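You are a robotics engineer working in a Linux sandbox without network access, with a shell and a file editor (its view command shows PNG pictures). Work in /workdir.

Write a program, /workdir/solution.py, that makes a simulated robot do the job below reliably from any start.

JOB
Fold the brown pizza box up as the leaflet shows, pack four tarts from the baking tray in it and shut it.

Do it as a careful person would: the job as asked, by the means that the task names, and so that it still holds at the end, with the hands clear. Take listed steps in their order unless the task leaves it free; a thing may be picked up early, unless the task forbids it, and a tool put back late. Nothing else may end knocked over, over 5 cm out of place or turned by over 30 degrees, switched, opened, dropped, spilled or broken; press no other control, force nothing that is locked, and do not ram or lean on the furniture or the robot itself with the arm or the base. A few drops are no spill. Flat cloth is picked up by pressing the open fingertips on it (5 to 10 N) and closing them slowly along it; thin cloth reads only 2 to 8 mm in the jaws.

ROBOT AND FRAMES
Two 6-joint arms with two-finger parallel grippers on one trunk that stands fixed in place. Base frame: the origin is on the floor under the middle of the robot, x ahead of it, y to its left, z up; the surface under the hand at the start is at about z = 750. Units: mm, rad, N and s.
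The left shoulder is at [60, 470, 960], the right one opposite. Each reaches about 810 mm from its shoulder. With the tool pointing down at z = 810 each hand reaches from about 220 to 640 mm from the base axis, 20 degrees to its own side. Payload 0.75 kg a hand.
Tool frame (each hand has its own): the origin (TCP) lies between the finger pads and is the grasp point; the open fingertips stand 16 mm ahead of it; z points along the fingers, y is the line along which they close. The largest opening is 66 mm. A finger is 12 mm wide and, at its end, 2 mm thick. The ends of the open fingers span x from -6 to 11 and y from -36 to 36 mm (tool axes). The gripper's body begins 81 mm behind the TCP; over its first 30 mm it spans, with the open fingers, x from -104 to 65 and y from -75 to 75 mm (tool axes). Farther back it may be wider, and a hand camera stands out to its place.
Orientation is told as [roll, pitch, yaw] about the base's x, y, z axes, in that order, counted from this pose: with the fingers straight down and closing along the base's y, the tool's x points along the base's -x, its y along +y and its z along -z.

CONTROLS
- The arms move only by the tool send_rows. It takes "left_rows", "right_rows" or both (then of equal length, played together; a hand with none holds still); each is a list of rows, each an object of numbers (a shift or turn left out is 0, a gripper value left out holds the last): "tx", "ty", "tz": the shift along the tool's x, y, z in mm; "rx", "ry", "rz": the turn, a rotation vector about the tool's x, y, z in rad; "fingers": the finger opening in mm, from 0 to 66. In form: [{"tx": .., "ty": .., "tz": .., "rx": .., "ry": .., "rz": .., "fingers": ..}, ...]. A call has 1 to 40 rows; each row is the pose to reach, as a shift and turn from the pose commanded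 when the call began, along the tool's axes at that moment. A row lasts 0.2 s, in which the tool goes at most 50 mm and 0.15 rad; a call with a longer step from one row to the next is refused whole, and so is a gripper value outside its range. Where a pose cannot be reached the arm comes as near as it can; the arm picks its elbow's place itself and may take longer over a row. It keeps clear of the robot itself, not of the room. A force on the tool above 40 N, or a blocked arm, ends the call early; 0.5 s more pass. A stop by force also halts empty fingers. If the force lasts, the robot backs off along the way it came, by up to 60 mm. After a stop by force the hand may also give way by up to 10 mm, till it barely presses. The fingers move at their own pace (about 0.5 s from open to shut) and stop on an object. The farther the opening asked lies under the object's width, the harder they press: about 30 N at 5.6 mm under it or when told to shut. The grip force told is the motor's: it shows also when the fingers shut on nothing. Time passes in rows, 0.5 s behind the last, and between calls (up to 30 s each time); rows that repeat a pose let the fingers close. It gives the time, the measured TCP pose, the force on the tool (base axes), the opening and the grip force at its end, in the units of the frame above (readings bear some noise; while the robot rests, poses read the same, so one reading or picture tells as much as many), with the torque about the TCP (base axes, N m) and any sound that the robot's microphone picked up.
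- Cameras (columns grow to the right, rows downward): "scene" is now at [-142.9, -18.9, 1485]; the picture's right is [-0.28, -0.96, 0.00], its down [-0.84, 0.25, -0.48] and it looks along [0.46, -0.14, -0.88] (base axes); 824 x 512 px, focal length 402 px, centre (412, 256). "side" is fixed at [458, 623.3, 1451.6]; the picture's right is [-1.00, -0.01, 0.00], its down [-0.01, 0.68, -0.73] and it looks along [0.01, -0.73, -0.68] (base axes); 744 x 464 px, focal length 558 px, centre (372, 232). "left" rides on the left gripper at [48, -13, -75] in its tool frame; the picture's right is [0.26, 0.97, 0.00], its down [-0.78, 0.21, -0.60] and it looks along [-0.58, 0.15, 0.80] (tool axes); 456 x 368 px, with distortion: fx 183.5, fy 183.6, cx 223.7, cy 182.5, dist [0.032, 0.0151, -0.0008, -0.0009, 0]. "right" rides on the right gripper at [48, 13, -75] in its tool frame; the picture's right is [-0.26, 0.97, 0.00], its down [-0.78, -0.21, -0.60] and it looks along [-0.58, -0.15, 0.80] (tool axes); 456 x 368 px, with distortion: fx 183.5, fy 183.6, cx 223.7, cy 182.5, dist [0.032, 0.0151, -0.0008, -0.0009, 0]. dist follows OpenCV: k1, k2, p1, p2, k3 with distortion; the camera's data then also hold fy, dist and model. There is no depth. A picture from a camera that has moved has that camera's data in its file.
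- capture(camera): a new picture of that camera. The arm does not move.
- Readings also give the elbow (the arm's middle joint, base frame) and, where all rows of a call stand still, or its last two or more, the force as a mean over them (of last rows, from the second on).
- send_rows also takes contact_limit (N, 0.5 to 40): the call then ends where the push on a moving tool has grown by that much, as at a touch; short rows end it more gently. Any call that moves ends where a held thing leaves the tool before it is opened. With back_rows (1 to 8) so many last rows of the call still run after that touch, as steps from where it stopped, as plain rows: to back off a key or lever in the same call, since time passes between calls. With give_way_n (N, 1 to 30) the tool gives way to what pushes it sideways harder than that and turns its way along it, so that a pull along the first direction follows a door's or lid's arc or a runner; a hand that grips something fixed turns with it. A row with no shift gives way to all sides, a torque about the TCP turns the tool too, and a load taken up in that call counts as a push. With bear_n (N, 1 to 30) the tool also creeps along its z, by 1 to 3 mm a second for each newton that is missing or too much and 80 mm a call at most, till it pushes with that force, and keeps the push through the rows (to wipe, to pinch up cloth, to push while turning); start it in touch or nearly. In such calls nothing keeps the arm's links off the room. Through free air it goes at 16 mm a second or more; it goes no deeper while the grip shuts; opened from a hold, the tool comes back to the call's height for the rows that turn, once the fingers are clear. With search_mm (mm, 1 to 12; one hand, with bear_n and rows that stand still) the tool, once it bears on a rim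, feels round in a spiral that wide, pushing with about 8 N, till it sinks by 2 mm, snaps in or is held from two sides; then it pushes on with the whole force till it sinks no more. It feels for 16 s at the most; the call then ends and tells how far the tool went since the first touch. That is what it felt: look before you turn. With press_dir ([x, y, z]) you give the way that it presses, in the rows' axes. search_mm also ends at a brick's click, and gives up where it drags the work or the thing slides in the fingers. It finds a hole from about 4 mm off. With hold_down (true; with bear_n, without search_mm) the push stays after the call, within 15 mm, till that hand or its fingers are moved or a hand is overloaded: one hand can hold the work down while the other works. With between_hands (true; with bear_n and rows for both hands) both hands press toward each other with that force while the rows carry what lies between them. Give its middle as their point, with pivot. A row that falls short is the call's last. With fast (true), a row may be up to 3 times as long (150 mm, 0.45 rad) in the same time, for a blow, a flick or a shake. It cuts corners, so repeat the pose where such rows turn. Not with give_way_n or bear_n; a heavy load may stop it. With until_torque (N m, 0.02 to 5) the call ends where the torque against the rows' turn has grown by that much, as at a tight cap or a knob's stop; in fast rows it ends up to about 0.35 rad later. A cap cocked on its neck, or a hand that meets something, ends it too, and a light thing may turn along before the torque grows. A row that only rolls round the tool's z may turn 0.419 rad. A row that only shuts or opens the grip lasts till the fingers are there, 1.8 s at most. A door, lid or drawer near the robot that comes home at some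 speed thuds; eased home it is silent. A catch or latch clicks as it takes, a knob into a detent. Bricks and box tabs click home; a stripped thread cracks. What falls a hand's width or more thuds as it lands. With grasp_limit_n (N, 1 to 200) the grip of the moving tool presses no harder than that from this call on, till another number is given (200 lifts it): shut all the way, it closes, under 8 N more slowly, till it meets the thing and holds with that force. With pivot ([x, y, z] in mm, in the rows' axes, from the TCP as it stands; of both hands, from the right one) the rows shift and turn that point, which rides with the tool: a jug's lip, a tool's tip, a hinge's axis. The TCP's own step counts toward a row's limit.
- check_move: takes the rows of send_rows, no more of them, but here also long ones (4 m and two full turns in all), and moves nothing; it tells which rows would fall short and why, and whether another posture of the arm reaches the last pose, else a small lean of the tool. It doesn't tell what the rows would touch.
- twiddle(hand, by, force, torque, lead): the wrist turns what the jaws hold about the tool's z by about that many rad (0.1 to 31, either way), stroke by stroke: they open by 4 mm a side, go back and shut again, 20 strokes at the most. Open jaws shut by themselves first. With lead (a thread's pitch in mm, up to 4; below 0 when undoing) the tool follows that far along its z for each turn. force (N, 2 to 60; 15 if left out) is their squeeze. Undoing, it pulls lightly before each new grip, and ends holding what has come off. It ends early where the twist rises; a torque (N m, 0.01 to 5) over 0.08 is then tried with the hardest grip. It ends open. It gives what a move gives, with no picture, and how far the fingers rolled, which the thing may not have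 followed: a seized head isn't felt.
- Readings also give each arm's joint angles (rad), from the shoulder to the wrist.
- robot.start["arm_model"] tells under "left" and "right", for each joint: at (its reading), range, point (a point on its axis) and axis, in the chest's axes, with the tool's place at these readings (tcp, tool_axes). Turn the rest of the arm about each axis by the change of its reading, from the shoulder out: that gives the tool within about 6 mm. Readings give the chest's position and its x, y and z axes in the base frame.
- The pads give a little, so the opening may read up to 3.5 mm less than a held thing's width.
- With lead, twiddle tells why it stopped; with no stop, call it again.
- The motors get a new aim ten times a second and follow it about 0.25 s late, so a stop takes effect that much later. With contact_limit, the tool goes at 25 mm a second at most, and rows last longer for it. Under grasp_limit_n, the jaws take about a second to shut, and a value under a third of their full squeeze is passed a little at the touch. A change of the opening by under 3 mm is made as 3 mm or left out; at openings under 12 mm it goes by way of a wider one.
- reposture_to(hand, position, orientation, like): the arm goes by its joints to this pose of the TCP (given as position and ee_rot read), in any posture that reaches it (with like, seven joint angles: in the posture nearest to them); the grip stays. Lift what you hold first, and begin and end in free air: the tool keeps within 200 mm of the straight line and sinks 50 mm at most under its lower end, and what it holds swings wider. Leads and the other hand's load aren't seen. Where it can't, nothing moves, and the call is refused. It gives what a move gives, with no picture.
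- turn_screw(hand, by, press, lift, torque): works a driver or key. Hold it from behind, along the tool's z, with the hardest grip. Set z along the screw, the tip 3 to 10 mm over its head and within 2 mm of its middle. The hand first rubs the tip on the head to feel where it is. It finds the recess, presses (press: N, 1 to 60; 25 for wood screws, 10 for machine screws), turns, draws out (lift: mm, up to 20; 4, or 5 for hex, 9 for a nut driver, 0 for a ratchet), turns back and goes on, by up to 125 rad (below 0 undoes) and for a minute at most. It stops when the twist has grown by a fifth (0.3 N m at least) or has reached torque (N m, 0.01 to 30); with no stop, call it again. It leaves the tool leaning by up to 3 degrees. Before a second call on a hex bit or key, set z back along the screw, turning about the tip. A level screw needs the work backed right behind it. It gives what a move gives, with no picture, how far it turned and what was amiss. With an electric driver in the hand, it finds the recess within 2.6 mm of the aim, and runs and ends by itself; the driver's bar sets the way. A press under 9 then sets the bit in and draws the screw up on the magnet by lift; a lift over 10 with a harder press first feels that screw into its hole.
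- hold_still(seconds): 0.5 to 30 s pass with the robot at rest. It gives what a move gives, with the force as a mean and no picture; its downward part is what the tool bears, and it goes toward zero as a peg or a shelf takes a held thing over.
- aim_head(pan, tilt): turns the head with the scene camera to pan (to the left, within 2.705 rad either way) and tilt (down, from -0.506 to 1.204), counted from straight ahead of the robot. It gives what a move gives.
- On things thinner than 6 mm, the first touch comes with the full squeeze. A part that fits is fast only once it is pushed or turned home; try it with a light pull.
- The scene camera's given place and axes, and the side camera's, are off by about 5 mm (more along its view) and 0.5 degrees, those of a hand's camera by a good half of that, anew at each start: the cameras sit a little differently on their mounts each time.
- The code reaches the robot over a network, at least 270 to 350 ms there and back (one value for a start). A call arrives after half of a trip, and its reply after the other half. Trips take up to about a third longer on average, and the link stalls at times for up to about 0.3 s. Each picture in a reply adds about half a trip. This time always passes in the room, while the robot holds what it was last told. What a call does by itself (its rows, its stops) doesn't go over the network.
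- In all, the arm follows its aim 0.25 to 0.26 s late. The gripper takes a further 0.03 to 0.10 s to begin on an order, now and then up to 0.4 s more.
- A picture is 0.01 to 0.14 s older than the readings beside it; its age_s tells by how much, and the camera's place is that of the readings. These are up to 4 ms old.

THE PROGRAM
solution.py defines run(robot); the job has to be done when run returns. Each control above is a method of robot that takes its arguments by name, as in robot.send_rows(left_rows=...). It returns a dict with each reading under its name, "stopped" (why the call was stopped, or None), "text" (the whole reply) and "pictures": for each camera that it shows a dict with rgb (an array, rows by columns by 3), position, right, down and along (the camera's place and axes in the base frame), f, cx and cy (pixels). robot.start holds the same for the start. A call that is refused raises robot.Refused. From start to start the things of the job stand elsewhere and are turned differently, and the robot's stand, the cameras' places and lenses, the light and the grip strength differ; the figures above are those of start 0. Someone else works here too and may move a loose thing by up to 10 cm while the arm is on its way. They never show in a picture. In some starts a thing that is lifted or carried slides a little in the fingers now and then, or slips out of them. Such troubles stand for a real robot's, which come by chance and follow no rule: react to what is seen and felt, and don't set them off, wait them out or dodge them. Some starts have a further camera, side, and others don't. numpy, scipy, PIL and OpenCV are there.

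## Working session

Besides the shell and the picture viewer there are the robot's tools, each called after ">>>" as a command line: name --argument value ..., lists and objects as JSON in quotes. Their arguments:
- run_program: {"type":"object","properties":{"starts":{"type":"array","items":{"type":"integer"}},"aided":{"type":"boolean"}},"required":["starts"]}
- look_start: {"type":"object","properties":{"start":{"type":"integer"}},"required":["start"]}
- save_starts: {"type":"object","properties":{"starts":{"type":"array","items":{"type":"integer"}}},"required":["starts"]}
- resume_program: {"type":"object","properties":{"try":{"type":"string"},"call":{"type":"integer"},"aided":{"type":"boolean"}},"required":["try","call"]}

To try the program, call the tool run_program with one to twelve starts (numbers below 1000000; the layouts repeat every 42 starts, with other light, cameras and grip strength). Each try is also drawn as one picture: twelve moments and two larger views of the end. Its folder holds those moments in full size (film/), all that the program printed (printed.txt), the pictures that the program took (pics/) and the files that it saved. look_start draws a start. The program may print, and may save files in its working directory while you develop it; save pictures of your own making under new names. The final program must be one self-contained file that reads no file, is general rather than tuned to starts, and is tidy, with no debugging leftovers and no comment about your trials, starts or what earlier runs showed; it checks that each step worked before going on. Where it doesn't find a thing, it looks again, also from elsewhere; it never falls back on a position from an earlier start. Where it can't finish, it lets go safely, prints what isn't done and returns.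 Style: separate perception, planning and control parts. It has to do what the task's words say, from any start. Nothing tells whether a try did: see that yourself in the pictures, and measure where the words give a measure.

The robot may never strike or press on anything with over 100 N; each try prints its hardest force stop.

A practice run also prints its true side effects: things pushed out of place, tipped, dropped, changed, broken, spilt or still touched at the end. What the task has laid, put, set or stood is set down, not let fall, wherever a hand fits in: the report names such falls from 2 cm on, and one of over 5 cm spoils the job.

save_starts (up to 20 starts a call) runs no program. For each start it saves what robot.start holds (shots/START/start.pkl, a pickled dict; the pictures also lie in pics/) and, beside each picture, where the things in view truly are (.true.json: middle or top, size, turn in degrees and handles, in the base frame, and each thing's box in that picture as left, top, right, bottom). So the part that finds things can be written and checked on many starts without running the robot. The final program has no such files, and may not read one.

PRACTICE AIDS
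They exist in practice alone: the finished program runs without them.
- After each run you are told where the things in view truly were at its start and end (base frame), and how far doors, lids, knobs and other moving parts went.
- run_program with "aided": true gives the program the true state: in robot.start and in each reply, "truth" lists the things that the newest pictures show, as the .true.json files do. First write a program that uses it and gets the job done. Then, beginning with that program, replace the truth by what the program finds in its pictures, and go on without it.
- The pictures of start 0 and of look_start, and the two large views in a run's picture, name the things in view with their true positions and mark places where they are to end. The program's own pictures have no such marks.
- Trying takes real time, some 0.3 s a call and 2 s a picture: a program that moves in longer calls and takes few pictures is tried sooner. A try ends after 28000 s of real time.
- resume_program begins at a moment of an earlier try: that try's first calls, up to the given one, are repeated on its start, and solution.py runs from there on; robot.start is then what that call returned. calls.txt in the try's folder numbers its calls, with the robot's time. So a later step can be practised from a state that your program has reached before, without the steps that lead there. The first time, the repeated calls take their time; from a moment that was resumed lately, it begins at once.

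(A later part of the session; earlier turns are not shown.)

```bash
cd /workdir && sed -n 1,400p src/f_job.py
```

```text
# ==========================================================================
# Control: keeping track of the things on the table
# ==========================================================================

class Bench:
    """What is known of the table, the box and the tarts, and the moves and looks that keep it up to date."""
    HEAD_POSES = ((0.0, 0.92), (-0.35, 1.05), (0.35, 1.05))

    def __init__(self, robot):
        self.robot = robot
        self.right, self.left = Arm(robot, 'right'), Arm(robot, 'left')
        self.right.other, self.left.other = self.left, self.right
        self.box, self.shape = shift(420, -240, TABLE), Shape()
        self.guesses, self.guess_doubt = [{}], 0.0
        self.edge, self.station, self.tarts, self.tray_places, self.packed = None, None, [], [], []

    @property
    def folds(self):
        return self.shape.folds

    def angle(self, *names):
        return sum(self.folds.get(name, 0.0) for name in names)

    def level_box(self):
        return shift(*self.box[:3, 3]) @ turn(z=heading(self.box))

    def lid_stands(self):
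        return any(folds.get('back', 0) > 15 for folds in [self.folds] + self.guesses)

    def expect(self, guesses, doubt=10.0):
        """Notes the folds that the coming action may leave; the next look finds out which it did."""
        self.guesses, self.guess_doubt = list(guesses), doubt

    def move(self, arm, tip, fingers=OPEN):
        """Travels to a tip frame of the base frame, over the lid's top where the lid is in the way."""
        def raised(frame):
            frame = shift(z=max(TABLE + OVER_LID - frame[2, 3], 0)) @ frame
            upright = shift(*frame[:3, 3]) @ turn(z=heading(frame @ DOWN)) @ DOWN
            choices = (blend(frame, upright, share) for share in (0, 0.3, 0.6, 1))
            return next((choice for choice in choices if arm.room([choice]) > 0.1), upright)

        ends = [arm.tip(arm.aim), tip]
        if self.lid_stands() and min(apply(inv(self.box), end[:3, 3])[1] for end in ends) < -40:
            for frame in map(raised, ends):
                if min(np.abs(untwist(inv(end) @ frame)).max() for end in ends) > 3:
                    arm.travel(frame, fingers)
        arm.travel(tip, fingers)

    def park(self, arm):
        tip = arm.tip(arm.aim)
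        lifted = shift(z=TABLE + 130 - tip[2, 3]) @ tip
        if tip[2, 3] < TABLE + 120 and arm.room([lifted]) > 0:
            arm.travel(lifted)
        if np.abs(untwist(inv(tip) @ PARKS[arm.name])).max() > 10:
            self.move(arm, PARKS[arm.name])

    def let_go(self, arm):
        """Eases off, opens the fingers a little and backs off along them."""
        tip, width = arm.tip(), min(arm.reading('width') + 22, OPEN)
        arm.laden, arm.trim = False, np.zeros(6)
        if arm.sent is not None and tip[2, 3] < TABLE + OVER_LID - 20:
            away = [step for step in behind(tip, (10, 30, 60)) if arm.solve(step.tip, arm.aim)[1] < 1]
            arm.follow([Step(tip)] * 2 + [Step(tip, width)] * 3 + away)

    def scene_views(self):
        for pan, tilt in self.HEAD_POSES:
            self.robot.aim_head(pan=pan, tilt=tilt)
            yield View(self.robot.capture(camera='scene')['pictures']['scene'])

    def scan(self):
        """Finds the box, the table's edge and the loose tarts from the head."""
        for view in self.scene_views():
            found = [search_box(view, view.frame, self.level_box(), {**self.folds, **guess}, 200, 49)
                     for guess in (self.guesses[0], self.guesses[-1])[:len(self.guesses)]]
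            box, score = max(found, key=lambda each: each[1])
            self.tell('scan %.2f' % score, box)  #D
            if score > 0.35:
                self.box, self.edge = box, self.edge or table_edge(view)
                self.note_tarts(view)
                if self.tarts or self.packed:
                    return
        raise Failure('the box or the tarts were not found')

    def note_tarts(self, view):
        self.tarts = [tart for tart in find_tarts(view, view.frame) if beside_box(self.box, tart)][:4]

    def find_loose_tarts(self):
        for view in self.scene_views():
            self.note_tarts(view)
            if len(self.tarts) + len(self.packed) >= 4:
                return
            self.park(self.right)
        if not self.tarts:
            raise Failure('no more tarts were found')

    def match(self, arm, view, box, spread):
        """The best fit of the box to a hand's picture, starting from this frame; None if it is poor."""
        calibration = arm.calibration
        if spread:
            calibration.expect_box(box, spread, spread / 3)
        seen_at, doubt = calibration.predict(arm.joints())
        fits = [fit_box(view, seen_at, inv(calibration.mount), doubt, self.shape.guessing(guess, self.guess_doubt))
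                for guess in self.guesses]
        fit = max(filter(None, fits), key=lambda f: (f.matched - 4 * f.missed) / (f.matched + f.missed + 20), default=None)
        return fit if fit and fit.matched >= max(25, 1.3 * fit.missed) and fit.surprise < 60 else None

    def look(self, arm, spread=8.0):
        """Measures the box from where the hand is.  It may have slid by spread since the last look."""
        view = arm.picture()
        fit = self.match(arm, view, self.box, spread)
        if fit is None:
            found, _ = search_box(view, arm.camera(), self.level_box(), {**self.folds, **self.guesses[-1]}, 126, 35)
            fit = self.match(arm, view, found, 12)
            self.tell('searched', found)  #D
        if fit is None:
            raise Failure('the box is not where it was expected')
        arm.calibration.update(arm.joints(), fit)
        self.box = arm.box = arm.camera() @ fit.seen_at
        self.shape, self.guesses = fit.shape, [{}]
        return fit  #D

    def hover(self, arm, place, spread=8.0, fingers=OPEN):
        """Goes to a tip frame of the box frame and looks, again if the box has moved."""
        for _ in range(3):
            self.move(arm, self.box @ place, fingers)
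            self.look(arm, spread)
            off = untwist(inv(self.box @ place) @ arm.tip())
            if np.linalg.norm(off[:3]) < 40 and np.linalg.norm(off[3:]) < 12:
                return

    def overview(self, spread=15.0):
        place = HIGH_VIEW if self.lid_stands() else LOW_VIEW
        places = (shift(0, -back) @ place for back in range(0, 200, 40))
        self.hover(self.right, next((p for p in places if self.right.room([self.box @ p]) > 0), place), spread)

    def survey(self, arm):
        """Views of the box at rest from several sides, which calibrate the arm."""
        spread = 20
        for place in SURVEYS[arm.name]:
            if arm.posture(self.box @ place) is not None:
                self.move(arm, self.box @ place)
                self.look(arm, spread)
                spread = 0

    def clear_hands(self):
        for arm in (self.left, self.right):
            self.let_go(arm)
        for arm in (self.left, self.right):
            self.park(arm)

    def flip_for(self, tips):
        """Which way round the right hand has more room along the tip frames that tips(flipped) gives."""
        return max((False, True), key=lambda flip: min(self.right.room([self.box @ tip for tip in tips(flip)]), 0.5))


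# ==========================================================================
# Control: moving the box
# ==========================================================================

def drag(bench, goal):
    """Slides the flat blank with both fingertips pressed on its floor."""
    arm = bench.right
    bench.hover(arm, shift(z=HOVER) @ DRAG_GRIP)
    start = bench.level_box()
    way = (goal - start)[:2, 3] * 1.1
    shares = [0, *np.linspace(0, 1, int(np.linalg.norm(way) / 12) + 2), 1, 1]
    arm.follow(above(start @ DRAG_GRIP, (40, 15, 5))
               + [Step(shift(*way * share) @ start @ DRAG_GRIP, OPEN, downward(9)) for share in shares]
               + above(shift(*way) @ start @ DRAG_GRIP, (5, 30, 70, 110, 110)))
    bench.box = shift(*way * 0.85) @ start
    bench.overview()


def carry(bench, goal):
    """Slides and turns the box by its raised near side."""
    arm = bench.right
    bench.hover(arm, shift(z=HOVER) @ CARRY_GRIP)
    start = bench.level_box()
    arm.follow(above(start @ CARRY_GRIP, (40, 15, 0, 0), 50.0) + [Step(start @ CARRY_GRIP, 0.0)], grasp_limit_n=200)
    way, angle = (goal - start)[:2, 3], heading(inv(start) @ goal)
    shares = np.linspace(0, 1, int(max(np.linalg.norm(way) / 15, abs(angle) / 4)) + 2)
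    bench.box = shift(*way) @ start @ turn(z=angle)
    bench.expect([{'near side': bench.angle('near side')}])
    end = bench.box @ CARRY_GRIP
    arm.follow([Step(shift(*way * share) @ start @ turn(z=angle * share) @ CARRY_GRIP) for share in shares]
               + [Step(end), Step(end, 30.0), Step(end, 30.0)] + above(end, (5, 30)) + above(end, (70, 70), OPEN))
    bench.overview()


def bring(bench, goal, slack):
    """Brings the box to within slack of a frame on the table."""
    for _ in range(4):
        walled = bench.angle('near side') > 65
        if np.linalg.norm((goal - bench.box)[:2, 3]) < slack and (
                not walled or abs(heading(inv(bench.box) @ goal)) < slack / 3):
            return
        (carry if walled else drag)(bench, goal)
    raise Failure('the box does not slide to its place')


# ==========================================================================
# Control: folding the walls
# ==========================================================================

def settle_press(arm, step):
    """Repeats a pressing step till the push is straight down and as strong as it should be."""
    for _ in range(4):
        if not arm.correct_push(downward(PRESS + 2), 3.5):
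            return
        arm.work([step])


def level_tips(arm, plan, roll):
    """Rolls the pressing hand up till its inner fingertip just takes the load off the outer one; returns that roll."""
    rising = False
    for _ in range(16):
        settle_press(arm, plan.step(roll, OPEN))
        inner_bears = -plan.sign * arm.load()[1] > 0.3 * OPEN
        if inner_bears and rising:
            break
        rising = not inner_bears
        roll = max(roll + (0.3 if rising else -1.2), -6)
        arm.work([plan.step(roll, OPEN)])
    return roll


def prise(bench, plan):
    """The first stroke on a flat flap, which gives the outer fingertip only its thickness to hold on to."""
    arm = bench.right
    arm.work(plan.near(plan.LEVEL))
    arm.true_up()
    arm.work(plan.land(plan.LEVEL), grasp_limit_n=10)
    roll = level_tips(arm, plan, plan.LEVEL)
    arm.work([plan.step(roll, OPEN, press) for press in (19, plan.FIRM, plan.FIRM)])
    arm.grip([OPEN - 4, plan.nip()])
    bench.tips(plan, 'nip %.1f' % roll)  #D
    plan.anchor(inv(arm.box) @ arm.tip(), arm.reading('width'))
    arm.work(plan.lift(roll, 4))
    arm.grip([plan.nip() - 8] * 2, grasp_limit_n=17)
    bench.tips(plan, 'regrip'); bench.peek('ns fs top inner front')  #D
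    arm.work(plan.lift(4, 27))
    bench.tips(plan, 'lifted'); bench.peek('ns fs top inner front')  #D
    arm.work(plan.release(arm.reading('width')))


def pinch(bench, plan, goal):
    """One stroke that folds a raised flap farther."""
    arm, roll = bench.right, -0.5
    arm.work(plan.near(roll))
    arm.true_up()
    arm.work(plan.land(roll), grasp_limit_n=11 if plan.angle < 40 else 16)
    settle_press(arm, plan.step(roll, OPEN))
    if plan.angle < 40:
        arm.grip([OPEN - 4, plan.nip()])
        bench.tips(plan, 'nip')  #D
        plan.anchor(inv(arm.box) @ arm.tip(), arm.reading('width'))
    arm.work(plan.fold(roll, goal), bear_n=PRESS)
    bench.tips(plan, 'swept %.0f' % plan.reached); bench.peek()  #D
    if plan.reached >= goal:
        arm.wait(6)
    arm.work(plan.release(arm.reading('width')))


def crease(bench, name, station):
    """Folds a flap that lies on the table till it rests at its angle, or nearly so after two full sweeps."""
    flap, corner, sweeps = FLAPS[name], 6.0 * (name == 'front wall'), 0

    def angle():
        return max(bench.angle(*flap.hinges), 0)

    def plan():
        flipped = bench.flip_for(lambda flip: Pinch(flap.crease, flap.length, flip, angle() + corner).rolls())
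        return Pinch(flap.crease, flap.length, flipped, angle() + corner)

    for _ in range(12):
        if angle() >= flap.rest * (0.88 if sweeps > 1 else 1):
            return
        bring(bench, station(), 25 if name == 'near side' else 50)
        bench.hover(bench.right, plan().above(HOVER + 3 * corner))
        stroke = plan()
        bench.expect([folded(flap, angle())])
        if angle() < 7:
            prise(bench, stroke)
        else:
            pinch(bench, stroke, flap.goal)
        sweeps += stroke.reached >= flap.goal
        bench.expect(folded(flap, rest) for rest in np.linspace(angle(), rest_after(stroke.reached), 4))
        bench.overview()
    raise Failure(f'the {name} does not stay up')


def twist_ear(bench, name, goal=150.0):
    """Takes an ear by its faces, twists it past its place, and lets go where it comes to rest."""
    def grip(angle):
        return ear_grip(name, {**bench.folds, name: angle})

    arm, start, rest = bench.right, bench.angle(name), rest_after(goal)
    bench.move(arm, arm.box @ shift(z=45) @ grip(start), 44.0)
    bench.expect({name: angle} for angle in (start, 45, rest))
    arm.work(above(grip(start), (20, 5, 0, 0)) + [Step(grip(start), 0.0)], grasp_limit_n=20)
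    arm.work([Step(grip(angle)) for angle in np.linspace(start, goal, 20)[1:]])
    bench.tell('twisted'); bench.peek()  #D
    arm.wait(4)
    held = arm.reading('width') > 1
    arm.work([Step(grip(angle)) for angle in np.linspace(goal, rest, 8)[1:]] + [Step(grip(rest), 24.0)] * 2
             + above(grip(rest), (10,)) + above(grip(rest), (30, 55), OPEN))
    if held:
        bench.expect(({name: angle} for angle in (start, rest - 3)), 2)
    bench.overview()


def pin_down(arm):
    """Pins the box's floor to the table with shut fingertips."""
    arm.travel(arm.box @ shift(z=80) @ PIN, 0.0)
    arm.work(above(PIN, (40, 18, 9, 7)))
    arm.true_up()
    arm.work(above(PIN, (4, 1)) + pressing(PIN, (5, 10, PRESS)))
    settle_press(arm, *pressing(PIN, [PRESS]))


def turn_over(bench):
    """While the right hand pins the box, the left raises the front wall and hooks the inner wall down."""
    left, right = bench.left, bench.right
    bench.hover(left, RollOver(bench.folds).approach()[0].tip, 0)
    bench.hover(right, shift(0, -45, 100) @ turn(z=90) @ DOWN)
    pin_down(right)
    bench.look(left)
    plan = RollOver(bench.folds)
    bench.expect([{}, {'front': 50, 'top': 35, 'inner': 75}, {'front': 65, 'top': 45, 'inner': 80}])
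    left.work(plan.approach())
    left.true_up()
    left.work(plan.raise_wall())
    left.hold_to(plan.raise_wall()[-1])
    bench.tell('raised', arm=left); bench.peek('front top inner ffe nfe')  #D
    left.work(plan.reach_over())
    for shares in ((0, 0.5), (0.5, 1)):
        left.work(plan.turn_over(*shares))
        bench.tell('turning', arm=left)  #D
        left.hold_to(plan.wall_turn(shares[1]), 3)
        bench.tell('turned', arm=left); bench.peek('front top inner ffe nfe', 'left')  #D
    left.grip([plan.wall_turn(1).fingers - 7] * 2)
    bench.tell('hooked', arm=left); bench.peek('front top inner ffe nfe', 'left')  #D
    right.work(above(PIN, (2, 10, 40, 80)))
    bench.tell('unpinned', arm=left); bench.peek('front top inner ffe nfe')  #D


def lock_wall(bench):
    """The right hand squeezes the inner wall against the front wall; the left presses its tabs into the slots."""
    left, right = bench.left, bench.right
    right.travel(right.box @ astride(56, 95, 23).tip, 56.0)
    right.work([astride(56, height, 23) for height in (80, 68, 68)])
    right.true_up()
    right.work([astride(56, height, 23, push) for height, push in ((55, 0), (45, 1), (36, 3), (30, 5), (30, 5))]
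               + [astride(33 + gap, 30, gap, 5) for gap in (16, 9, 3)], grasp_limit_n=18)
    bench.tell('astride'); bench.peek('front top inner ffe nfe')  #D
    right.work([astride(width, 28, gap, 4) for width, gap in ((30, 1), (25, 0), (20, 0), (15, 0), (11, 0))]
               + [astride(10, 28, 0, 4)._replace(fingers=0.0)] * 2)
    bench.tell('squeezed'); bench.peek('front top inner ffe nfe')  #D
    left.follow(RollOver.release(left.tip(left.aim)))
    right.work(pressing(astride(10, 28).tip, (4, 8, 8, 8)), grasp_limit_n=7)
    bench.tell('pinched'); bench.peek('front top inner ffe nfe')  #D
    if right.reading('width') > 14:
        raise Failure('the inner wall does not lie against the front wall')
    unlocked = bench.guesses
    bench.shape, bench.guesses = bench.shape.guessing(WALLS_LOCKED | {'top': 60, 'inner': 120}, 2), [{}]
    bench.look(left)
    bench.expect(unlocked[1:] + [WALLS_LOCKED])
    left.travel(left.box @ shift(z=35) @ RIDGE, 0.0)
    left.work(above(RIDGE, (20, 12, 10, 10)))
    left.true_up()
    left.work(above(RIDGE, (5, 2)))
    right.work(pressing(astride(10, 28).tip, (11, 14, 14)))
    left.clicked = False
    for force in range(6, 35, 4):
        if not left.clicked:
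            left.work(pressing(RIDGE, [force] * 3))
            bench.tell('ridge %d' % force, arm=left)  #D
    left.work(pressing(RIDGE, (10, 0)) + above(RIDGE, (10, 30, 60, 90)))
    tip = right.tip()
    right.follow([Step(tip)] * 2 + [Step(tip, 30.0)] * 2 + above(tip, (20, 50, 80), 40.0))
    if not left.clicked:
        raise Failure('the inner wall\'s tabs did not click home')
    bench.shape, bench.guesses = bench.shape.guessing(WALLS_LOCKED, 1), [{}]


# ==========================================================================
# Control: folding the lid
# ==========================================================================

def tip_back(bench):
    """Creases the back wall by tipping the box onto it."""
    arm = bench.right
    bench.hover(arm, shift(z=60) @ FRONT_GRIP)
    arm.work(above(FRONT_GRIP, (40, 15, 0, 0), 40.0) + [Step(FRONT_GRIP, 0.0)] * 2, grasp_limit_n=18)
    bench.expect({'back': angle, 'lid': -4} for angle in (0, 25, 35, 45))
    arm.work(tipping(np.linspace(0, 96, 19)))
    bench.tell('tipped'); bench.peek('back lid', 'scene')  #D
    arm.wait(4)
```

```bash
cd /workdir && sed -n 400,730p src/f_job.py
```

```text
    arm.wait(4)
    arm.work(tipping(np.linspace(96, 0, 19)) + tipping([0]) + [Step(FRONT_GRIP, 40.0)] * 2
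             + above(FRONT_GRIP, (25, 60), OPEN))
    bench.overview()


def hold_box(bench):
    """The left hand takes the box by its near side."""
    arm, shape = bench.left, bench.shape
    bench.hover(arm, shift(0, 40, 70) @ SIDE_GRIP @ shift(z=-40), 12)
    bench.hover(arm, SIDE_GRIP @ shift(z=-60), 0)
    arm.work(behind(SIDE_GRIP, (45, 30, 30), 36.0))
    arm.true_up()
    arm.work(behind(SIDE_GRIP, (15, 5, 0, 0)) + [Step(SIDE_GRIP, 0.0)] * 2, grasp_limit_n=200)
    bench.tell('held', arm=arm)  #D
    bench.shape = shape
    bench.overview(6)


def stand_lid(bench):
    """Takes the lid by its end and bends it up till it stands."""
    def grips(flip, way, radius=-18):
        return [tab_grip(TWISTS['flap'][0], flip, folds, radius) for folds in way]

    arm = bench.right
    flipped = bench.flip_for(lambda flip: grips(flip, between(bench.folds, LID_BENT, 12)))
    bench.hover(arm, grips(flipped, [bench.folds], 85)[0], 3)
    up = grips(flipped, between(bench.folds, LID_BENT, 16))
    down = grips(flipped, between(bench.folds | LID_BENT, LID_STANDING, 8))
    bench.expect([{}, {'back': 40, 'lid': 20}, LID_STANDING])
    arm.work(behind(up[0], (78, 48, 18, 0, 0), OPEN) + [Step(up[0], 0.0)] * 2, grasp_limit_n=15)
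    arm.work([Step(tip) for tip in up])
    bench.tell('bent'); bench.peek('back lid')  #D
    arm.wait(4)
    arm.work([Step(tip) for tip in down]
             + [Step(down[-1], OPEN)] * 2 + behind(down[-1], (28, 58, 88)))
    bench.overview(6)


def twist_tab(bench, name):
    """Takes a wing or the flap by its faces, twists it past its place, and lets go where it comes to rest."""
    def room(choice):
        out, _ = twisting(*choice, bench.folds)
        return min(arm.room([bench.box @ tip for tip in [out[0] @ shift(z=-45)] + out[::3] + out[-1:]]), 0.1)

    arm = bench.right
    how, flipped = max(((how, flip) for how in TWISTS[name] for flip in (False, True)), key=room)
    bench.hover(arm, tab_grip(how, flipped, bench.folds) @ shift(z=-45), 3)
    out, back = twisting(how, flipped, bench.folds)
    bench.expect({name: angle} for angle in (bench.angle(name), 50, rest_after(how.goal)))
    arm.work(behind(out[0], (38, 30, 30), OPEN))
    arm.true_up()
    arm.work(behind(out[0], (15, 0, 0)) + [Step(out[0], 0.0)] * 2, grasp_limit_n=22)
    arm.work([Step(tip) for tip in out + out[-1:]])
    bench.tell('twisted'); bench.peek('back lid flap fw nw')  #D
    arm.wait(4)
    arm.work([Step(tip) for tip in back] + behind(back[-1], (0, 0), 30.0) + behind(back[-1], (12, 25))
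             + behind(back[-1], (45,), OPEN))
    bench.overview(6)


# ==========================================================================
# Control: the tarts
# ==========================================================================

TART_GRIP_FORCE, UPRIGHT_REACH, RIGHT_REACH = 4.0, 565.0, 612.0


def pick(bench, arm, tart, lean):
    """Finds a tart near where it was seen and takes it up."""
    def grip():
        return tart_grip(tart, arm.bearing(tart), lean)

    for height in (85, 50, 50):
        bench.move(arm, grip() @ shift(z=-height))
        view = arm.picture()
        seen = [each for each in find_tarts(view, arm.camera()) if beside_box(bench.box, each)]
        near = min(seen, key=lambda each: np.linalg.norm(each - tart), default=None)
        if near is None or np.linalg.norm(near - tart) > 45:
            raise Failure('a tart is not where it was seen')
        last, tart = tart, fit_tart(view, arm.camera(), near)
        bench.tell_tart(arm, near, tart)  #D
        if tart is None:
            raise Failure('a tart\'s rim is unclear')
        if height < 85 and np.linalg.norm(tart - last) < 12:
            break
    arm.follow(behind(grip(), (35, 24, 24)))
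    arm.true_up()
    arm.follow(behind(grip(), (12, 3, 0, 0)))
    arm.grip([0.0] * 3, grasp_limit_n=TART_GRIP_FORCE)
    bench.tell('gripped', arm=arm)  #D
    if not 1.4 * TART_RADIUS < arm.reading('width') < 2.3 * TART_RADIUS:
        raise Failure('the fingers missed a tart')
    arm.laden = True
    arm.follow(above(grip(), (5, 15, TABLE + TART_CARRIED - tart[2])))


def put(arm, way):
    """Carries the tart through these tip frames, sets it down at the last and leaves it."""
    steps = [step for a, b in zip([arm.tip(arm.aim)] + way, way[:-1]) for step in straight(a, b)]
    arm.follow(steps + straight(way[-2], shift(z=8) @ way[-1], pace=10) + above(way[-1], (8, 8)))
    if arm.reading('width') < 1.4 * TART_RADIUS:
        raise Failure('a tart slipped from the fingers')
    arm.true_up()
    arm.follow(above(way[-1], (4, 1, 0, 0)))
    arm.laden, width = False, min(arm.reading('width') + 12, OPEN)
    arm.follow(behind(way[-1], (0, 0, 0), width) + behind(way[-1], (8, 20, 45, 80)))


def hand_over(bench, tart):
    """The left hand brings a tart to where the right one reaches it."""
    left, right = bench.left, bench.right

    def reaches(arm, middle, lean):
        grip = tart_grip(middle, arm.bearing(middle), lean)
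        return arm.room([grip, grip @ shift(z=-85), shift(z=35) @ grip]) > 0.1

    places = [place for place in handover_places(bench.box, bench.edge, bench.tray_places, bench.tarts)
              if right.distance(place) < RIGHT_REACH - 15]
    choices = ((lean, place) for lean in (25, 35, 12) if reaches(left, tart, lean)
               for place in places[:12] if reaches(left, place, lean))
    lean, place = next(choices, (None, None))
    if place is None:
        raise Failure('a tart is out of reach')
    pick(bench, left, tart, lean)
    end = tart_grip(place, left.bearing(place), lean)
    put(left, [shift(z=TABLE + TART_CARRIED - place[2]) @ end, end])
    bench.park(left)
    return place


def pack(bench, tart):
    """The right hand sets a tart in the box and checks that it is there."""
    arm = bench.right
    x, y = free_place(bench.packed)
    yaw = 45 if x < 0 or y > 0 else 135
    pick(bench, arm, tart, max(arm.distance(tart) - UPRIGHT_REACH, 0) / 3.5)
    way = [tart_grip(middle, yaw) for middle in ((x, 150, TART_CARRIED), (x, 135, TART_OVER_WALL),
                                                 (x, min(y, 45), TART_OVER_WALL), (x, y, TART_IN_BOX))]
    put(arm, [arm.box @ tip for tip in way])
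    count_packed(bench)


def count_packed(bench):
    """Looks into the box, which also refreshes its place."""
    arm = bench.right
    bench.hover(arm, PACKING_VIEW)
    view = arm.picture()
    tarts = [tart for tart in find_tarts(view, arm.camera()) if in_box(arm.box, tart)]
    bench.packed = [apply(inv(arm.box), tart) for tart in tarts]
    bench.tell_packed()  #D


# ==========================================================================
# Control: shutting
# ==========================================================================

def shut_lid(bench):
    """The right hand levers the lid down while the left one stops the box and then guides the flap in."""
    left, right = bench.left, bench.right
    shape = bench.shape
    bench.hover(left, horn(150, 90).tip, 10, 0.0)
    left.work([horn(125, 60), horn(110, 38), horn(104, 32), horn(104, 32)])
    left.true_up()
    left.work([horn(y, 32) for y in (99, 95, 93, 93)])
    bench.shape = shape
    bench.overview(6)
    flipped = bench.flip_for(lambda flip: [step.tip for step in lowering(flip, bench.folds)])
    steps = lowering(flipped, bench.folds)
    bench.move(right, right.box @ shift(0, -55, 60) @ steps[0].tip)
    right.work([Step(shift(0, -5 - 0.8 * rise, rise) @ steps[0].tip) for rise in (40, 20, 0, 0)])
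    right.true_up()
    sprung = [{'back': 46, 'lid': 40}, {'back': 60, 'lid': 55}, {'back': 80, 'lid': 70}]
    bench.expect(sprung)
    right.work(steps)
    bench.tell('lowered'); bench.peek('back lid flap fw nw', 'left')  #D
    left.work([horn(102, 32), horn(120, 38), horn(145, 60), horn(150, 90), horn(150, 90)])
    bench.expect([HALF_SHUT])
    bench.look(left, 5)
    bench.expect(sprung + [SHUT])
    height = apply(panel_frames(bench.folds)['flap'], (0, -350, 0))[2] - 6
    left.work([horn(y, height) for y in (135, 120, 112, 112)])
    left.true_up()
    left.work(guiding(height))
    bench.tell('guided', arm=left); bench.peek('back lid flap fw nw', 'left')  #D
    right.work(lid_press(flipped, 76, 4) + lid_press(flipped, 80, 6) + lid_press(flipped, 82, 9) * 2)
    bench.tell('tucked'); bench.peek('back lid flap fw nw', 'left')  #D
    left.work([horn(y, z) for y, z in ((78, 57), (84, 59), (95, 62), (120, 75), (150, 90))])
    right.work(lid_press(flipped, 86, 5) + lid_press(flipped, 90, 6) + lid_press(flipped, 90, 9) * 2)
    bench.tell('home')  #D
    end = on_lid(flipped, 90, 90, 18, 0)
    right.work([Step(shift(0, y, z) @ end) for y, z in ((0, 3), (-3, 10), (-12, 30), (-30, 70), (-40, 120))])
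    right.wait(5)
    bench.look(left, 5)


# ==========================================================================
# The job
# ==========================================================================

def repeat(action, done, trouble, times=3):
    for _ in range(times):
        if done():
            return
        action()
    if not done():
        raise Failure(trouble)


def find_things(bench):
    for arm in (bench.left, bench.right):
        bench.park(arm)
    bench.scan()
    bench.survey(bench.right)


def fold_sides(bench):
    crease(bench, 'near side', lambda: first_station(bench.box, bench.edge))
    bring(bench, folding_station(bench.edge, bench.tarts), 25)
    crease(bench, 'far side', lambda: folding_station(bench.edge, bench.tarts))


def fold_ears(bench):
    def twist(name):
        bring(bench, folding_station(bench.edge, bench.tarts), 50)
        twist_ear(bench, name)

    for ear in EARS:
        repeat(lambda: twist(ear), lambda: bench.angle(ear) > 70, f'the {ear} does not stay in')


def crease_front(bench):
    for name in ('inner wall', 'front wall'):
        crease(bench, name, lambda: folding_station(bench.edge, bench.tarts))


def roll_front(bench):
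    bench.find_loose_tarts()
    bench.station = shared_station(bench.edge, bench.tarts)
    bring(bench, bench.station, 15)
    bench.survey(bench.left)
    turn_over(bench)
    lock_wall(bench)
    bench.park(bench.left)
    bench.overview()


def raise_back(bench):
    def tip():
        bring(bench, bench.station, 25)
        tip_back(bench)

    repeat(tip, lambda: bench.angle('back') > 22, 'the back wall does not stay up')


def fold_lid(bench):
    bring(bench, bench.station, 25)
    hold_box(bench)
    repeat(lambda: stand_lid(bench), lambda: bench.angle('back', 'lid') > 68, 'the lid does not stand')
    for name, least in LEAST_REST.items():
        repeat(lambda: twist_tab(bench, name), lambda: bench.angle(name) > least, f'the {name} does not stay in', 4)
    bench.let_go(bench.left)
    bench.park(bench.left)


def pack_tarts(bench):
    right = bench.right
    count_packed(bench)
    for _ in range(8):
        if len(bench.packed) >= 4:
            return
        bench.find_loose_tarts()
        bench.tray_places = bench.tray_places or bench.tarts
        tart = min(bench.tarts, key=right.distance)
        if right.distance(tart) > RIGHT_REACH:
            tart = hand_over(bench, tart)
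        pack(bench, tart)
    raise Failure('the tarts do not stay in the box')


def shut_box(bench):
    def shut():
        bring(bench, bench.station, 25)
        shut_lid(bench)

    repeat(shut, lambda: bench.angle('back', 'lid') > 174, 'the lid does not stay shut')
    for arm in (bench.left, bench.right):
        bench.park(arm)


STAGES = [('finding the box', find_things), ('folding the sides', fold_sides), ('folding the ears', fold_ears),
          ('creasing the front wall', crease_front), ('rolling the front wall over', roll_front),
          ('raising the back wall', raise_back), ('folding the lid', fold_lid),
          ('packing the tarts', pack_tarts), ('shutting the box', shut_box)]
TRIES = 4


def carry_out(bench, stage):
    """Does one stage; after a trouble it lets go, looks afresh and goes on.  Returns the last trouble, if any."""
    trouble = None
    for _ in range(TRIES):
        try:
            if trouble:
                bench.clear_hands()
                bench.scan()
                bench.overview(20)
            return stage(bench)
        except (Failure, bench.robot.Refused) as error:
            trouble = error
            bench.tell_trouble(error)  #D
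    return trouble


def run(robot):
    bench = Bench(robot)
    for number, (_, stage) in enumerate(STAGES):
        trouble = carry_out(bench, stage)
        if trouble:
            carry_out(bench, Bench.clear_hands)
            print(f'Stopped because {trouble}. Not done: ' + ', '.join(name for name, _ in STAGES[number:]) + '.')
            return
    print('The box is folded, packed with four tarts and shut.')
```

```bash
cd /workdir && cat dev/harness.py dev/build.py dev/log.sh dev/ed.py dev/pk.py; cat src/b_box.py
```

```text
import pickle, base64, time, builtins, traceback
_out = open('out.txt', 'w') if not globals().get('DRY') else None
def print(*a):
    builtins.print(*a, file=_out, flush=True)
NAMES = {'right side': 'near side', 'left side': 'far side', 'right front ear': 'near front ear', 'left front ear': 'far front ear',
         'right back ear': 'near back ear', 'left back ear': 'far back ear', 'front wall': 'front', 'wall top': 'top', 'inner wall': 'inner',
         'back wall': 'back', 'lid': 'lid', 'lid flap': 'flap', 'right lid wing': 'near wing', 'left lid wing': 'far wing'}
def f1(v): return '[' + ' '.join('%.1f' % x for x in np.ravel(v)) + ']'
def f0(v): return '[' + ' '.join('%.0f' % x for x in np.ravel(v)) + ']'
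def short(n): return ''.join(w[0] for w in n.split()) if ' ' in n else n
SC, LOOKS, SEEN = [], [], set()
class Spy:
    def __init__(s, robot, n):
        s.robot, s.n, s.start, s.truth, s.Refused, s.last = robot, n, robot.start, robot.start.get('truth', []), robot.Refused, robot.start; s.time = robot.start.get('time', 0)
    def __getattr__(s, name):
        f = getattr(s.robot, name)
        def call(**k):
            r = f(**k); s.n += 1
            if r.get('truth') and r.get('pictures'): s.truth = r['truth']
            s.last = r; s.time = r.get('time', s.time)
            for line in r['text'].split('\n'):
                if ('heard' in line or 'short' in line) and name != 'capture': print('   TEXT', s.n, line[:200])
            return r
        return call
    def true_folds(s):
        return {NAMES.get(t['name'][16:], t['name']): t['now'] for t in s.truth if 'now' in t}
    def true_box(s):
        b = [t for t in s.truth if t['name'] == 'brown pizza box']
        return shift(b[0]['centre'][0], b[0]['centre'][1], 750) @ turn(z=b[0]['yaw'] - 180) if b else None
    def true_tarts(s): return [np.array(t['centre']) for t in s.truth if t['name'] == 'tart']
def xyh(b): return f0([*b[:2, 3], heading(b)]) if b is not None else ''
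class Dev(Bench):
    def look(s, arm, spread=8.0):
        before = dict(box=s.box, shape=dict(s.shape.__dict__), cal=pickle.dumps(arm.calibration.__dict__ | {'chain': None}), guesses=s.guesses, spread=spread, joints=arm.joints(), arm=arm.name, width=arm.reading('width'))
        folds = dict(s.folds)
        try:
            fit = Bench.look(s, arm, spread)
        finally:
            LOOKS.append(dict(before, n=s.robot.n, pic=s.robot.last['pictures'].get(arm.name), truth=s.robot.true_folds(), tbox=s.robot.true_box(), after=(s.box, dict(s.folds)), mount=arm.calibration.mount))
        tf = s.robot.true_folds()
        names = [n for n in PANELS if abs(s.folds.get(n, 0) - tf.get(n, s.folds.get(n, 0))) > 7 or abs(s.folds.get(n, 0) - folds.get(n, 0)) > 3]
        print(s.robot.n, 'look%s %d/%d s%.0f' % (arm.name[0].upper(), fit.matched, fit.missed, fit.surprise), xyh(s.box), 'z%.0f' % (s.box[2, 3] - 750), 'T' + xyh(s.robot.true_box()),
              ' '.join('%s=%.0f(%s)' % (short(n), s.folds.get(n, 0), '%.0f' % tf[n] if n in tf else '?') for n in names))
        return fit
    def peek(s, tag='', cam='right'):
        if not PEEK: return
        s.robot.capture(camera=cam)
        print(s.robot.n, 'peek', xyh(s.robot.true_box()), ' '.join('%s=%.0f' % (short(n), v) for n, v in sorted(s.robot.true_folds().items()) if abs(v - s.folds.get(n, 0)) > 7 or short(n) in tag.split()))
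    def tell(s, tag, box=None, arm=None):
        if box is not None: return print(s.robot.n, tag, xyh(box), 'T' + xyh(s.robot.true_box()))
        arm = arm or s.right; frame = s.box if arm.box is None else arm.box
        T = inv(frame) @ arm.tip(); A = inv(frame) @ arm.tip(arm.aim)
        print(s.robot.n, tag, 'tip', f0(T[:3, 3]), 'err', f0((T - A)[:3, 3]), 'F', f0(frame[:3, :3].T @ arm.reading('force')), 'w%.0f g%.0f' % (arm.reading('width'), arm.reading('grasp_force')))
    def tips(s, p, tag):
        R = s.right; C = R.box @ p.crease; T = inv(C) @ R.tip(); w = R.reading('width')
        a, b = apply(T, [(0, -p.sign * w / 2, 0), (0, p.sign * w / 2, 0)])
        print(s.robot.n, tag, 'in', f0(a[1:]), '/%.0f' % p.inset, 'out', f0(b[1:]), 'w%.0f g%.0f' % (w, R.reading('grasp_force')), 'F', f0(C[:3, :3].T @ R.reading('force')))
    def tell_tart(s, arm, near, tart):
        T = s.robot.true_tarts()
        print(s.robot.n, 'tart', arm.name, f0(near[:2]), None if tart is None else f1(tart[:2]), 'T' + f0(min(T, key=lambda t: np.linalg.norm(t - near))) if T else '', SC[-6:]); SC.clear()
    def tell_packed(s):
        b = s.robot.true_box()
        print(s.robot.n, 'packed', *[f0(t[:2]) for t in s.packed], SC[-6:], 'T', *[f0(apply(inv(b), t)) for t in s.robot.true_tarts() if b is not None]); SC.clear()
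    def tell_trouble(s, e):
        print(s.robot.n, 'TROUBLE', str(e)[:150], ' < '.join('%s:%d' % (f.name, f.lineno) for f in traceback.extract_tb(e.__traceback__)[::-1] if f.name not in ('carry_out', 'repeat', '<lambda>', 'send', 'follow', 'work')))
        s.peek('', 'scene'); s.troubles = getattr(s, 'troubles', 0) + 1
        if s.troubles >= MAX_TROUBLES: raise KeyboardInterrupt
    def save(s, name):
        arms = {a.name: {k: v for k, v in a.__dict__.items() if k not in ('robot', 'chain', 'calibration', 'reply', 'other')} | {'reply': {k: v for k, v in a.reply.items() if k not in ('pictures', 'truth', 'arm_model', 'text')}, 'chain': a.chain.__dict__,
                'calibration': {k: v for k, v in a.calibration.__dict__.items() if k != 'chain'}} for a in (s.right, s.left)}
        pickle.dump(dict(n=s.robot.n, time=s.robot.time, eyes={k: p['position'] for k, p in s.robot.last.get('pictures', {}).items()}, arms=arms, job={k: v for k, v in s.__dict__.items() if k not in ('robot', 'right', 'left', 'shape', 'troubles')}, shape=s.shape.__dict__), open(f'state_{name}.pkl', 'wb'))
PEEK, MAX_TROUBLES, LAST = True, 4, 99
def exp(bench):
    for number in range(getattr(bench, 'stage', 0), min(len(STAGES), LAST + 1)):
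        bench.stage = number; bench.save(number); name, stage = STAGES[number]
        print('== stage', number, name, 'call', bench.robot.n, 't%.0f' % bench.robot.time)
        if carry_out(bench, stage):
            builtins.print('FAILED', name); print('FAILED', name); return
    bench.stage = number + 1; bench.save(number + 1); print('== DONE call', bench.robot.n, 't%.0f' % bench.robot.time); bench.peek('back lid flap', 'scene')
def run(robot):
    if STATES:
        sts = [pickle.loads(base64.b64decode(b)) for b in STATES]
        st = min(sts, key=lambda st: match_state(st, robot.start))
        spy = Spy(robot, st['n']); job = Dev.__new__(Dev); job.__dict__.update(st['job']); job.robot = spy; job.shape = Shape(**st['shape'])
        for name, d in st['arms'].items():
            a = Arm.__new__(Arm); a.__dict__.update(d); a.robot = spy
            a.chain = Chain.__new__(Chain); a.chain.__dict__.update(d['chain'])
            a.calibration = Calibration.__new__(Calibration); a.calibration.__dict__.update(d['calibration'], chain=a.chain)
            setattr(job, name, a)
        job.right.other, job.left.other = job.left, job.right
    else:
        job = Dev(Spy(robot, 0))
    t = time.time()
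    try:
        exp(job)
    except KeyboardInterrupt:
        print('GAVE UP')
    except Failure as e:
        print('FAILURE', e, ' < '.join('%s:%d' % (f.name, f.lineno) for f in traceback.extract_tb(e.__traceback__)[::-1]))
    except Exception as e:
        print(traceback.format_exc()); builtins.print('CRASH', e)
    finally:
        job.save('end'); pickle.dump(dict(looks=LOOKS), open('log.pkl', 'wb')); print('real %.0f s' % (time.time() - t))
def match_state(st, start):
    if 'time' in start: return abs(st['time'] - start['time'])
    return min(np.linalg.norm(np.subtract(p['position'], st['eyes'].get(k, (9999, 0, 0)))) for k, p in start['pictures'].items())
"""build.py: the final program.  build.py dev [extra.py] [RUN_startN:stage ...] [NAME=VALUE ...]: with the harness."""
import sys, glob, base64, pickle, py_compile, time, re
text = ''.join(open(p).read() for p in sorted(glob.glob('/workdir/src/*.py')))
if len(sys.argv) > 1:
    states, extra = [], ''
    for a in sys.argv[2:]:
        if a.endswith('.py'): extra += open(a).read()
        elif '=' in a: extra += a + '\n'
        else:
            run, name = a.split(':'); d = glob.glob(f'/workdir/runs/{run}')[0]; blob = open(f'{d}/state_{name}.pkl', 'rb').read()
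            states.append(base64.b64encode(blob)); print('resume', d.split('/')[-1], 'call', pickle.loads(blob)['n'])
    text += f'\nSTATES = {states!r}\n' + open('/workdir/dev/harness.py').read() + extra
else:
    text = ''.join(l for l in text.splitlines(True) if not l.rstrip().endswith('#D'))
open('/workdir/solution.py', 'w').write(text)
py_compile.compile('/workdir/solution.py', doraise=True); print(time.strftime('%H:%M'))
#!/bin/bash
# log.sh RUN_startN [from-stage] [to-stage]: the log without the looks that changed nothing
grep -v "^[0-9]* look[RL].*] $" /workdir/runs/$1/out.txt | sed -e 's/lookR.*T\[[^]]*\]/look/' | cut -c1-170 | sed -n "/stage ${2:-0}/,/stage ${3:-99}/p"
import glob
def rep(a, b, count=1):
    hits = [p for p in sorted(glob.glob('/workdir/src/*.py')) if a in open(p).read()]
    assert len(hits) == 1, (len(hits), a)
    s = open(hits[0]).read(); assert count == 0 or s.count(a) == count, (s.count(a), a)
    open(hits[0], 'w').write(s.replace(a, b))
def between(a, b, new):
    hits = [p for p in sorted(glob.glob('/workdir/src/*.py')) if a in open(p).read()]
    assert len(hits) == 1, (len(hits), a)
    s = open(hits[0]).read(); i = s.index(a); j = s.index(b, i + 1) if b else len(s)
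    open(hits[0], 'w').write(s[:i] + new + s[j:])
"""pk.py RUN n1 n2 ...: montage of the pictures taken at those calls."""
import sys, glob, os, re, subprocess
d = glob.glob(f'/workdir/runs/{sys.argv[1]}*')[0]
calls = [l.split() for l in open(d + '/calls.txt') if l[:1].isdigit()]
caps = [int(c[0]) for c in calls if c[-1] == 'capture']
pics = sorted(p for p in glob.glob(d + '/pics/*.png') if not os.path.basename(p).startswith('000'))
m = dict(zip(caps[::-1], pics[::-1]))
files = [m[int(a)] + ':g' for a in sys.argv[2:]]
subprocess.run(['python3', '/workdir/dev/mont.py', '/workdir/v/m.png', '3' if len(files) != 4 else '2', '0.7'] + files)


# ==========================================================================
# The box: panels of the flat blank, each hinged to its parent
# ==========================================================================

CARD = 2.8
WALL = 48.0
SIDES = {'near': -1, 'far': 1}
Panel = namedtuple('Panel', 'parent crease axis outline')


def mirrored(outline):
    return [(-x, y) for x, y in outline[::-1]]


def blank_panels():
    def across(parent, crease, way, half):
        return Panel(parent, (0, crease), (way, 0), half + mirrored(half))

    panels = {
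        'floor': across(None, 0, 1, [(86.5, -91.5), (86.5, 91.5)]),
        'front': across('floor', 91.5, 1, [(86.5, 91.5), (86.5, 139.5)]),
        'top': across('front', 139.5, 1, [(82.5, 139.5), (82.5, 146.4)]),
        'inner': across('top', 146.4, 1, [(82.5, 146.4), (82.5, 191.5), (64, 191.5),
                                          (62, 194), (31, 194), (29, 191.5)]),
        'back': across('floor', -91.5, -1, [(86.5, -139.5), (86.5, -91.5)]),
        'lid': across('back', -139.5, -1, [(82, -312), (82, -139.5)]),
        'flap': across('lid', -312, -1, [(66, -350), (77, -312)]),
    }
    for name, sign in SIDES.items():
        place = list if sign > 0 else mirrored
        side = name + ' side'
        panels[side] = Panel('floor', (86.5 * sign, 0), (0, -sign), place(
            [(86.5, -88), (134.5, -88), (134.5, 88), (86.5, 88)]))
        panels[name + ' front ear'] = Panel(side, (0, 88), (1, 0), place(
            [(89.5, 88), (133, 88), (133, 128), (120, 146.5), (89.5, 146.5)]))
        panels[name + ' back ear'] = Panel(side, (0, -88), (-1, 0), place(
            [(89.5, -142), (120, -142), (133, -124), (133, -88), (89.5, -88)]))
        panels[name + ' wing'] = Panel('lid', (82 * sign, 0), (0, -sign), place(
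            [(82, -303), (121, -291), (121, -187), (109, -168), (95, -153), (82, -147)]))
    return panels


PANELS = blank_panels()
SLOTS = [[(x - 18, 82), (x - 18, 87), (x + 18, 87), (x + 18, 82)] for x in (47, -47)]


def panel_frames(folds):
    """For each panel, the map from the flat blank's coordinates to the box frame."""
    frames = {None: np.eye(4)}
    for name, panel in PANELS.items():
        hinge = np.array([*panel.crease, CARD / 2])
        rotation = turn(*np.multiply(panel.axis, folds.get(name, 0.0)))[:3, :3]
        frames[name] = frames[panel.parent] @ pose(rotation, hinge - rotation @ hinge)
    del frames[None]
    return frames


def edge_samples(gap=5.0):
    """Rows of panel number, place and direction along all edges of the blank."""
    rows = []
    for number, (name, panel) in enumerate(PANELS.items()):
        for outline in [panel.outline] + (SLOTS if name == 'floor' else []):
            corners = np.array(outline, float)
            for a, b in zip(corners, np.roll(corners, -1, 0)):
                count = int(np.linalg.norm(b - a) / gap + 0.1)
                rows += [(number, *(a + (i + 0.5) / count * (b - a)), *unit(b - a)) for i in range(count)]
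    return np.array(rows)


EDGES = edge_samples()


def ray_hits(frames, eye, points):
    """Per panel and point, where the ray through the point meets the panel: 1 at the point, inf if never."""
    hits = np.full((len(PANELS), len(points)), np.inf)
    for number, (name, panel) in enumerate(PANELS.items()):
        back = inv(frames[name])
        start = apply(back, eye)
        way = apply(back, points) - start
        with np.errstate(all='ignore'):
            share = (CARD / 2 - start[2]) / way[:, 2]
            spot = start + share[:, None] * way
        met = (share > 0) & inside(panel.outline, spot)
        for slot in SLOTS if name == 'floor' else []:
            met &= ~inside(slot, spot)
        hits[number, met] = share[met]
    return hits
```

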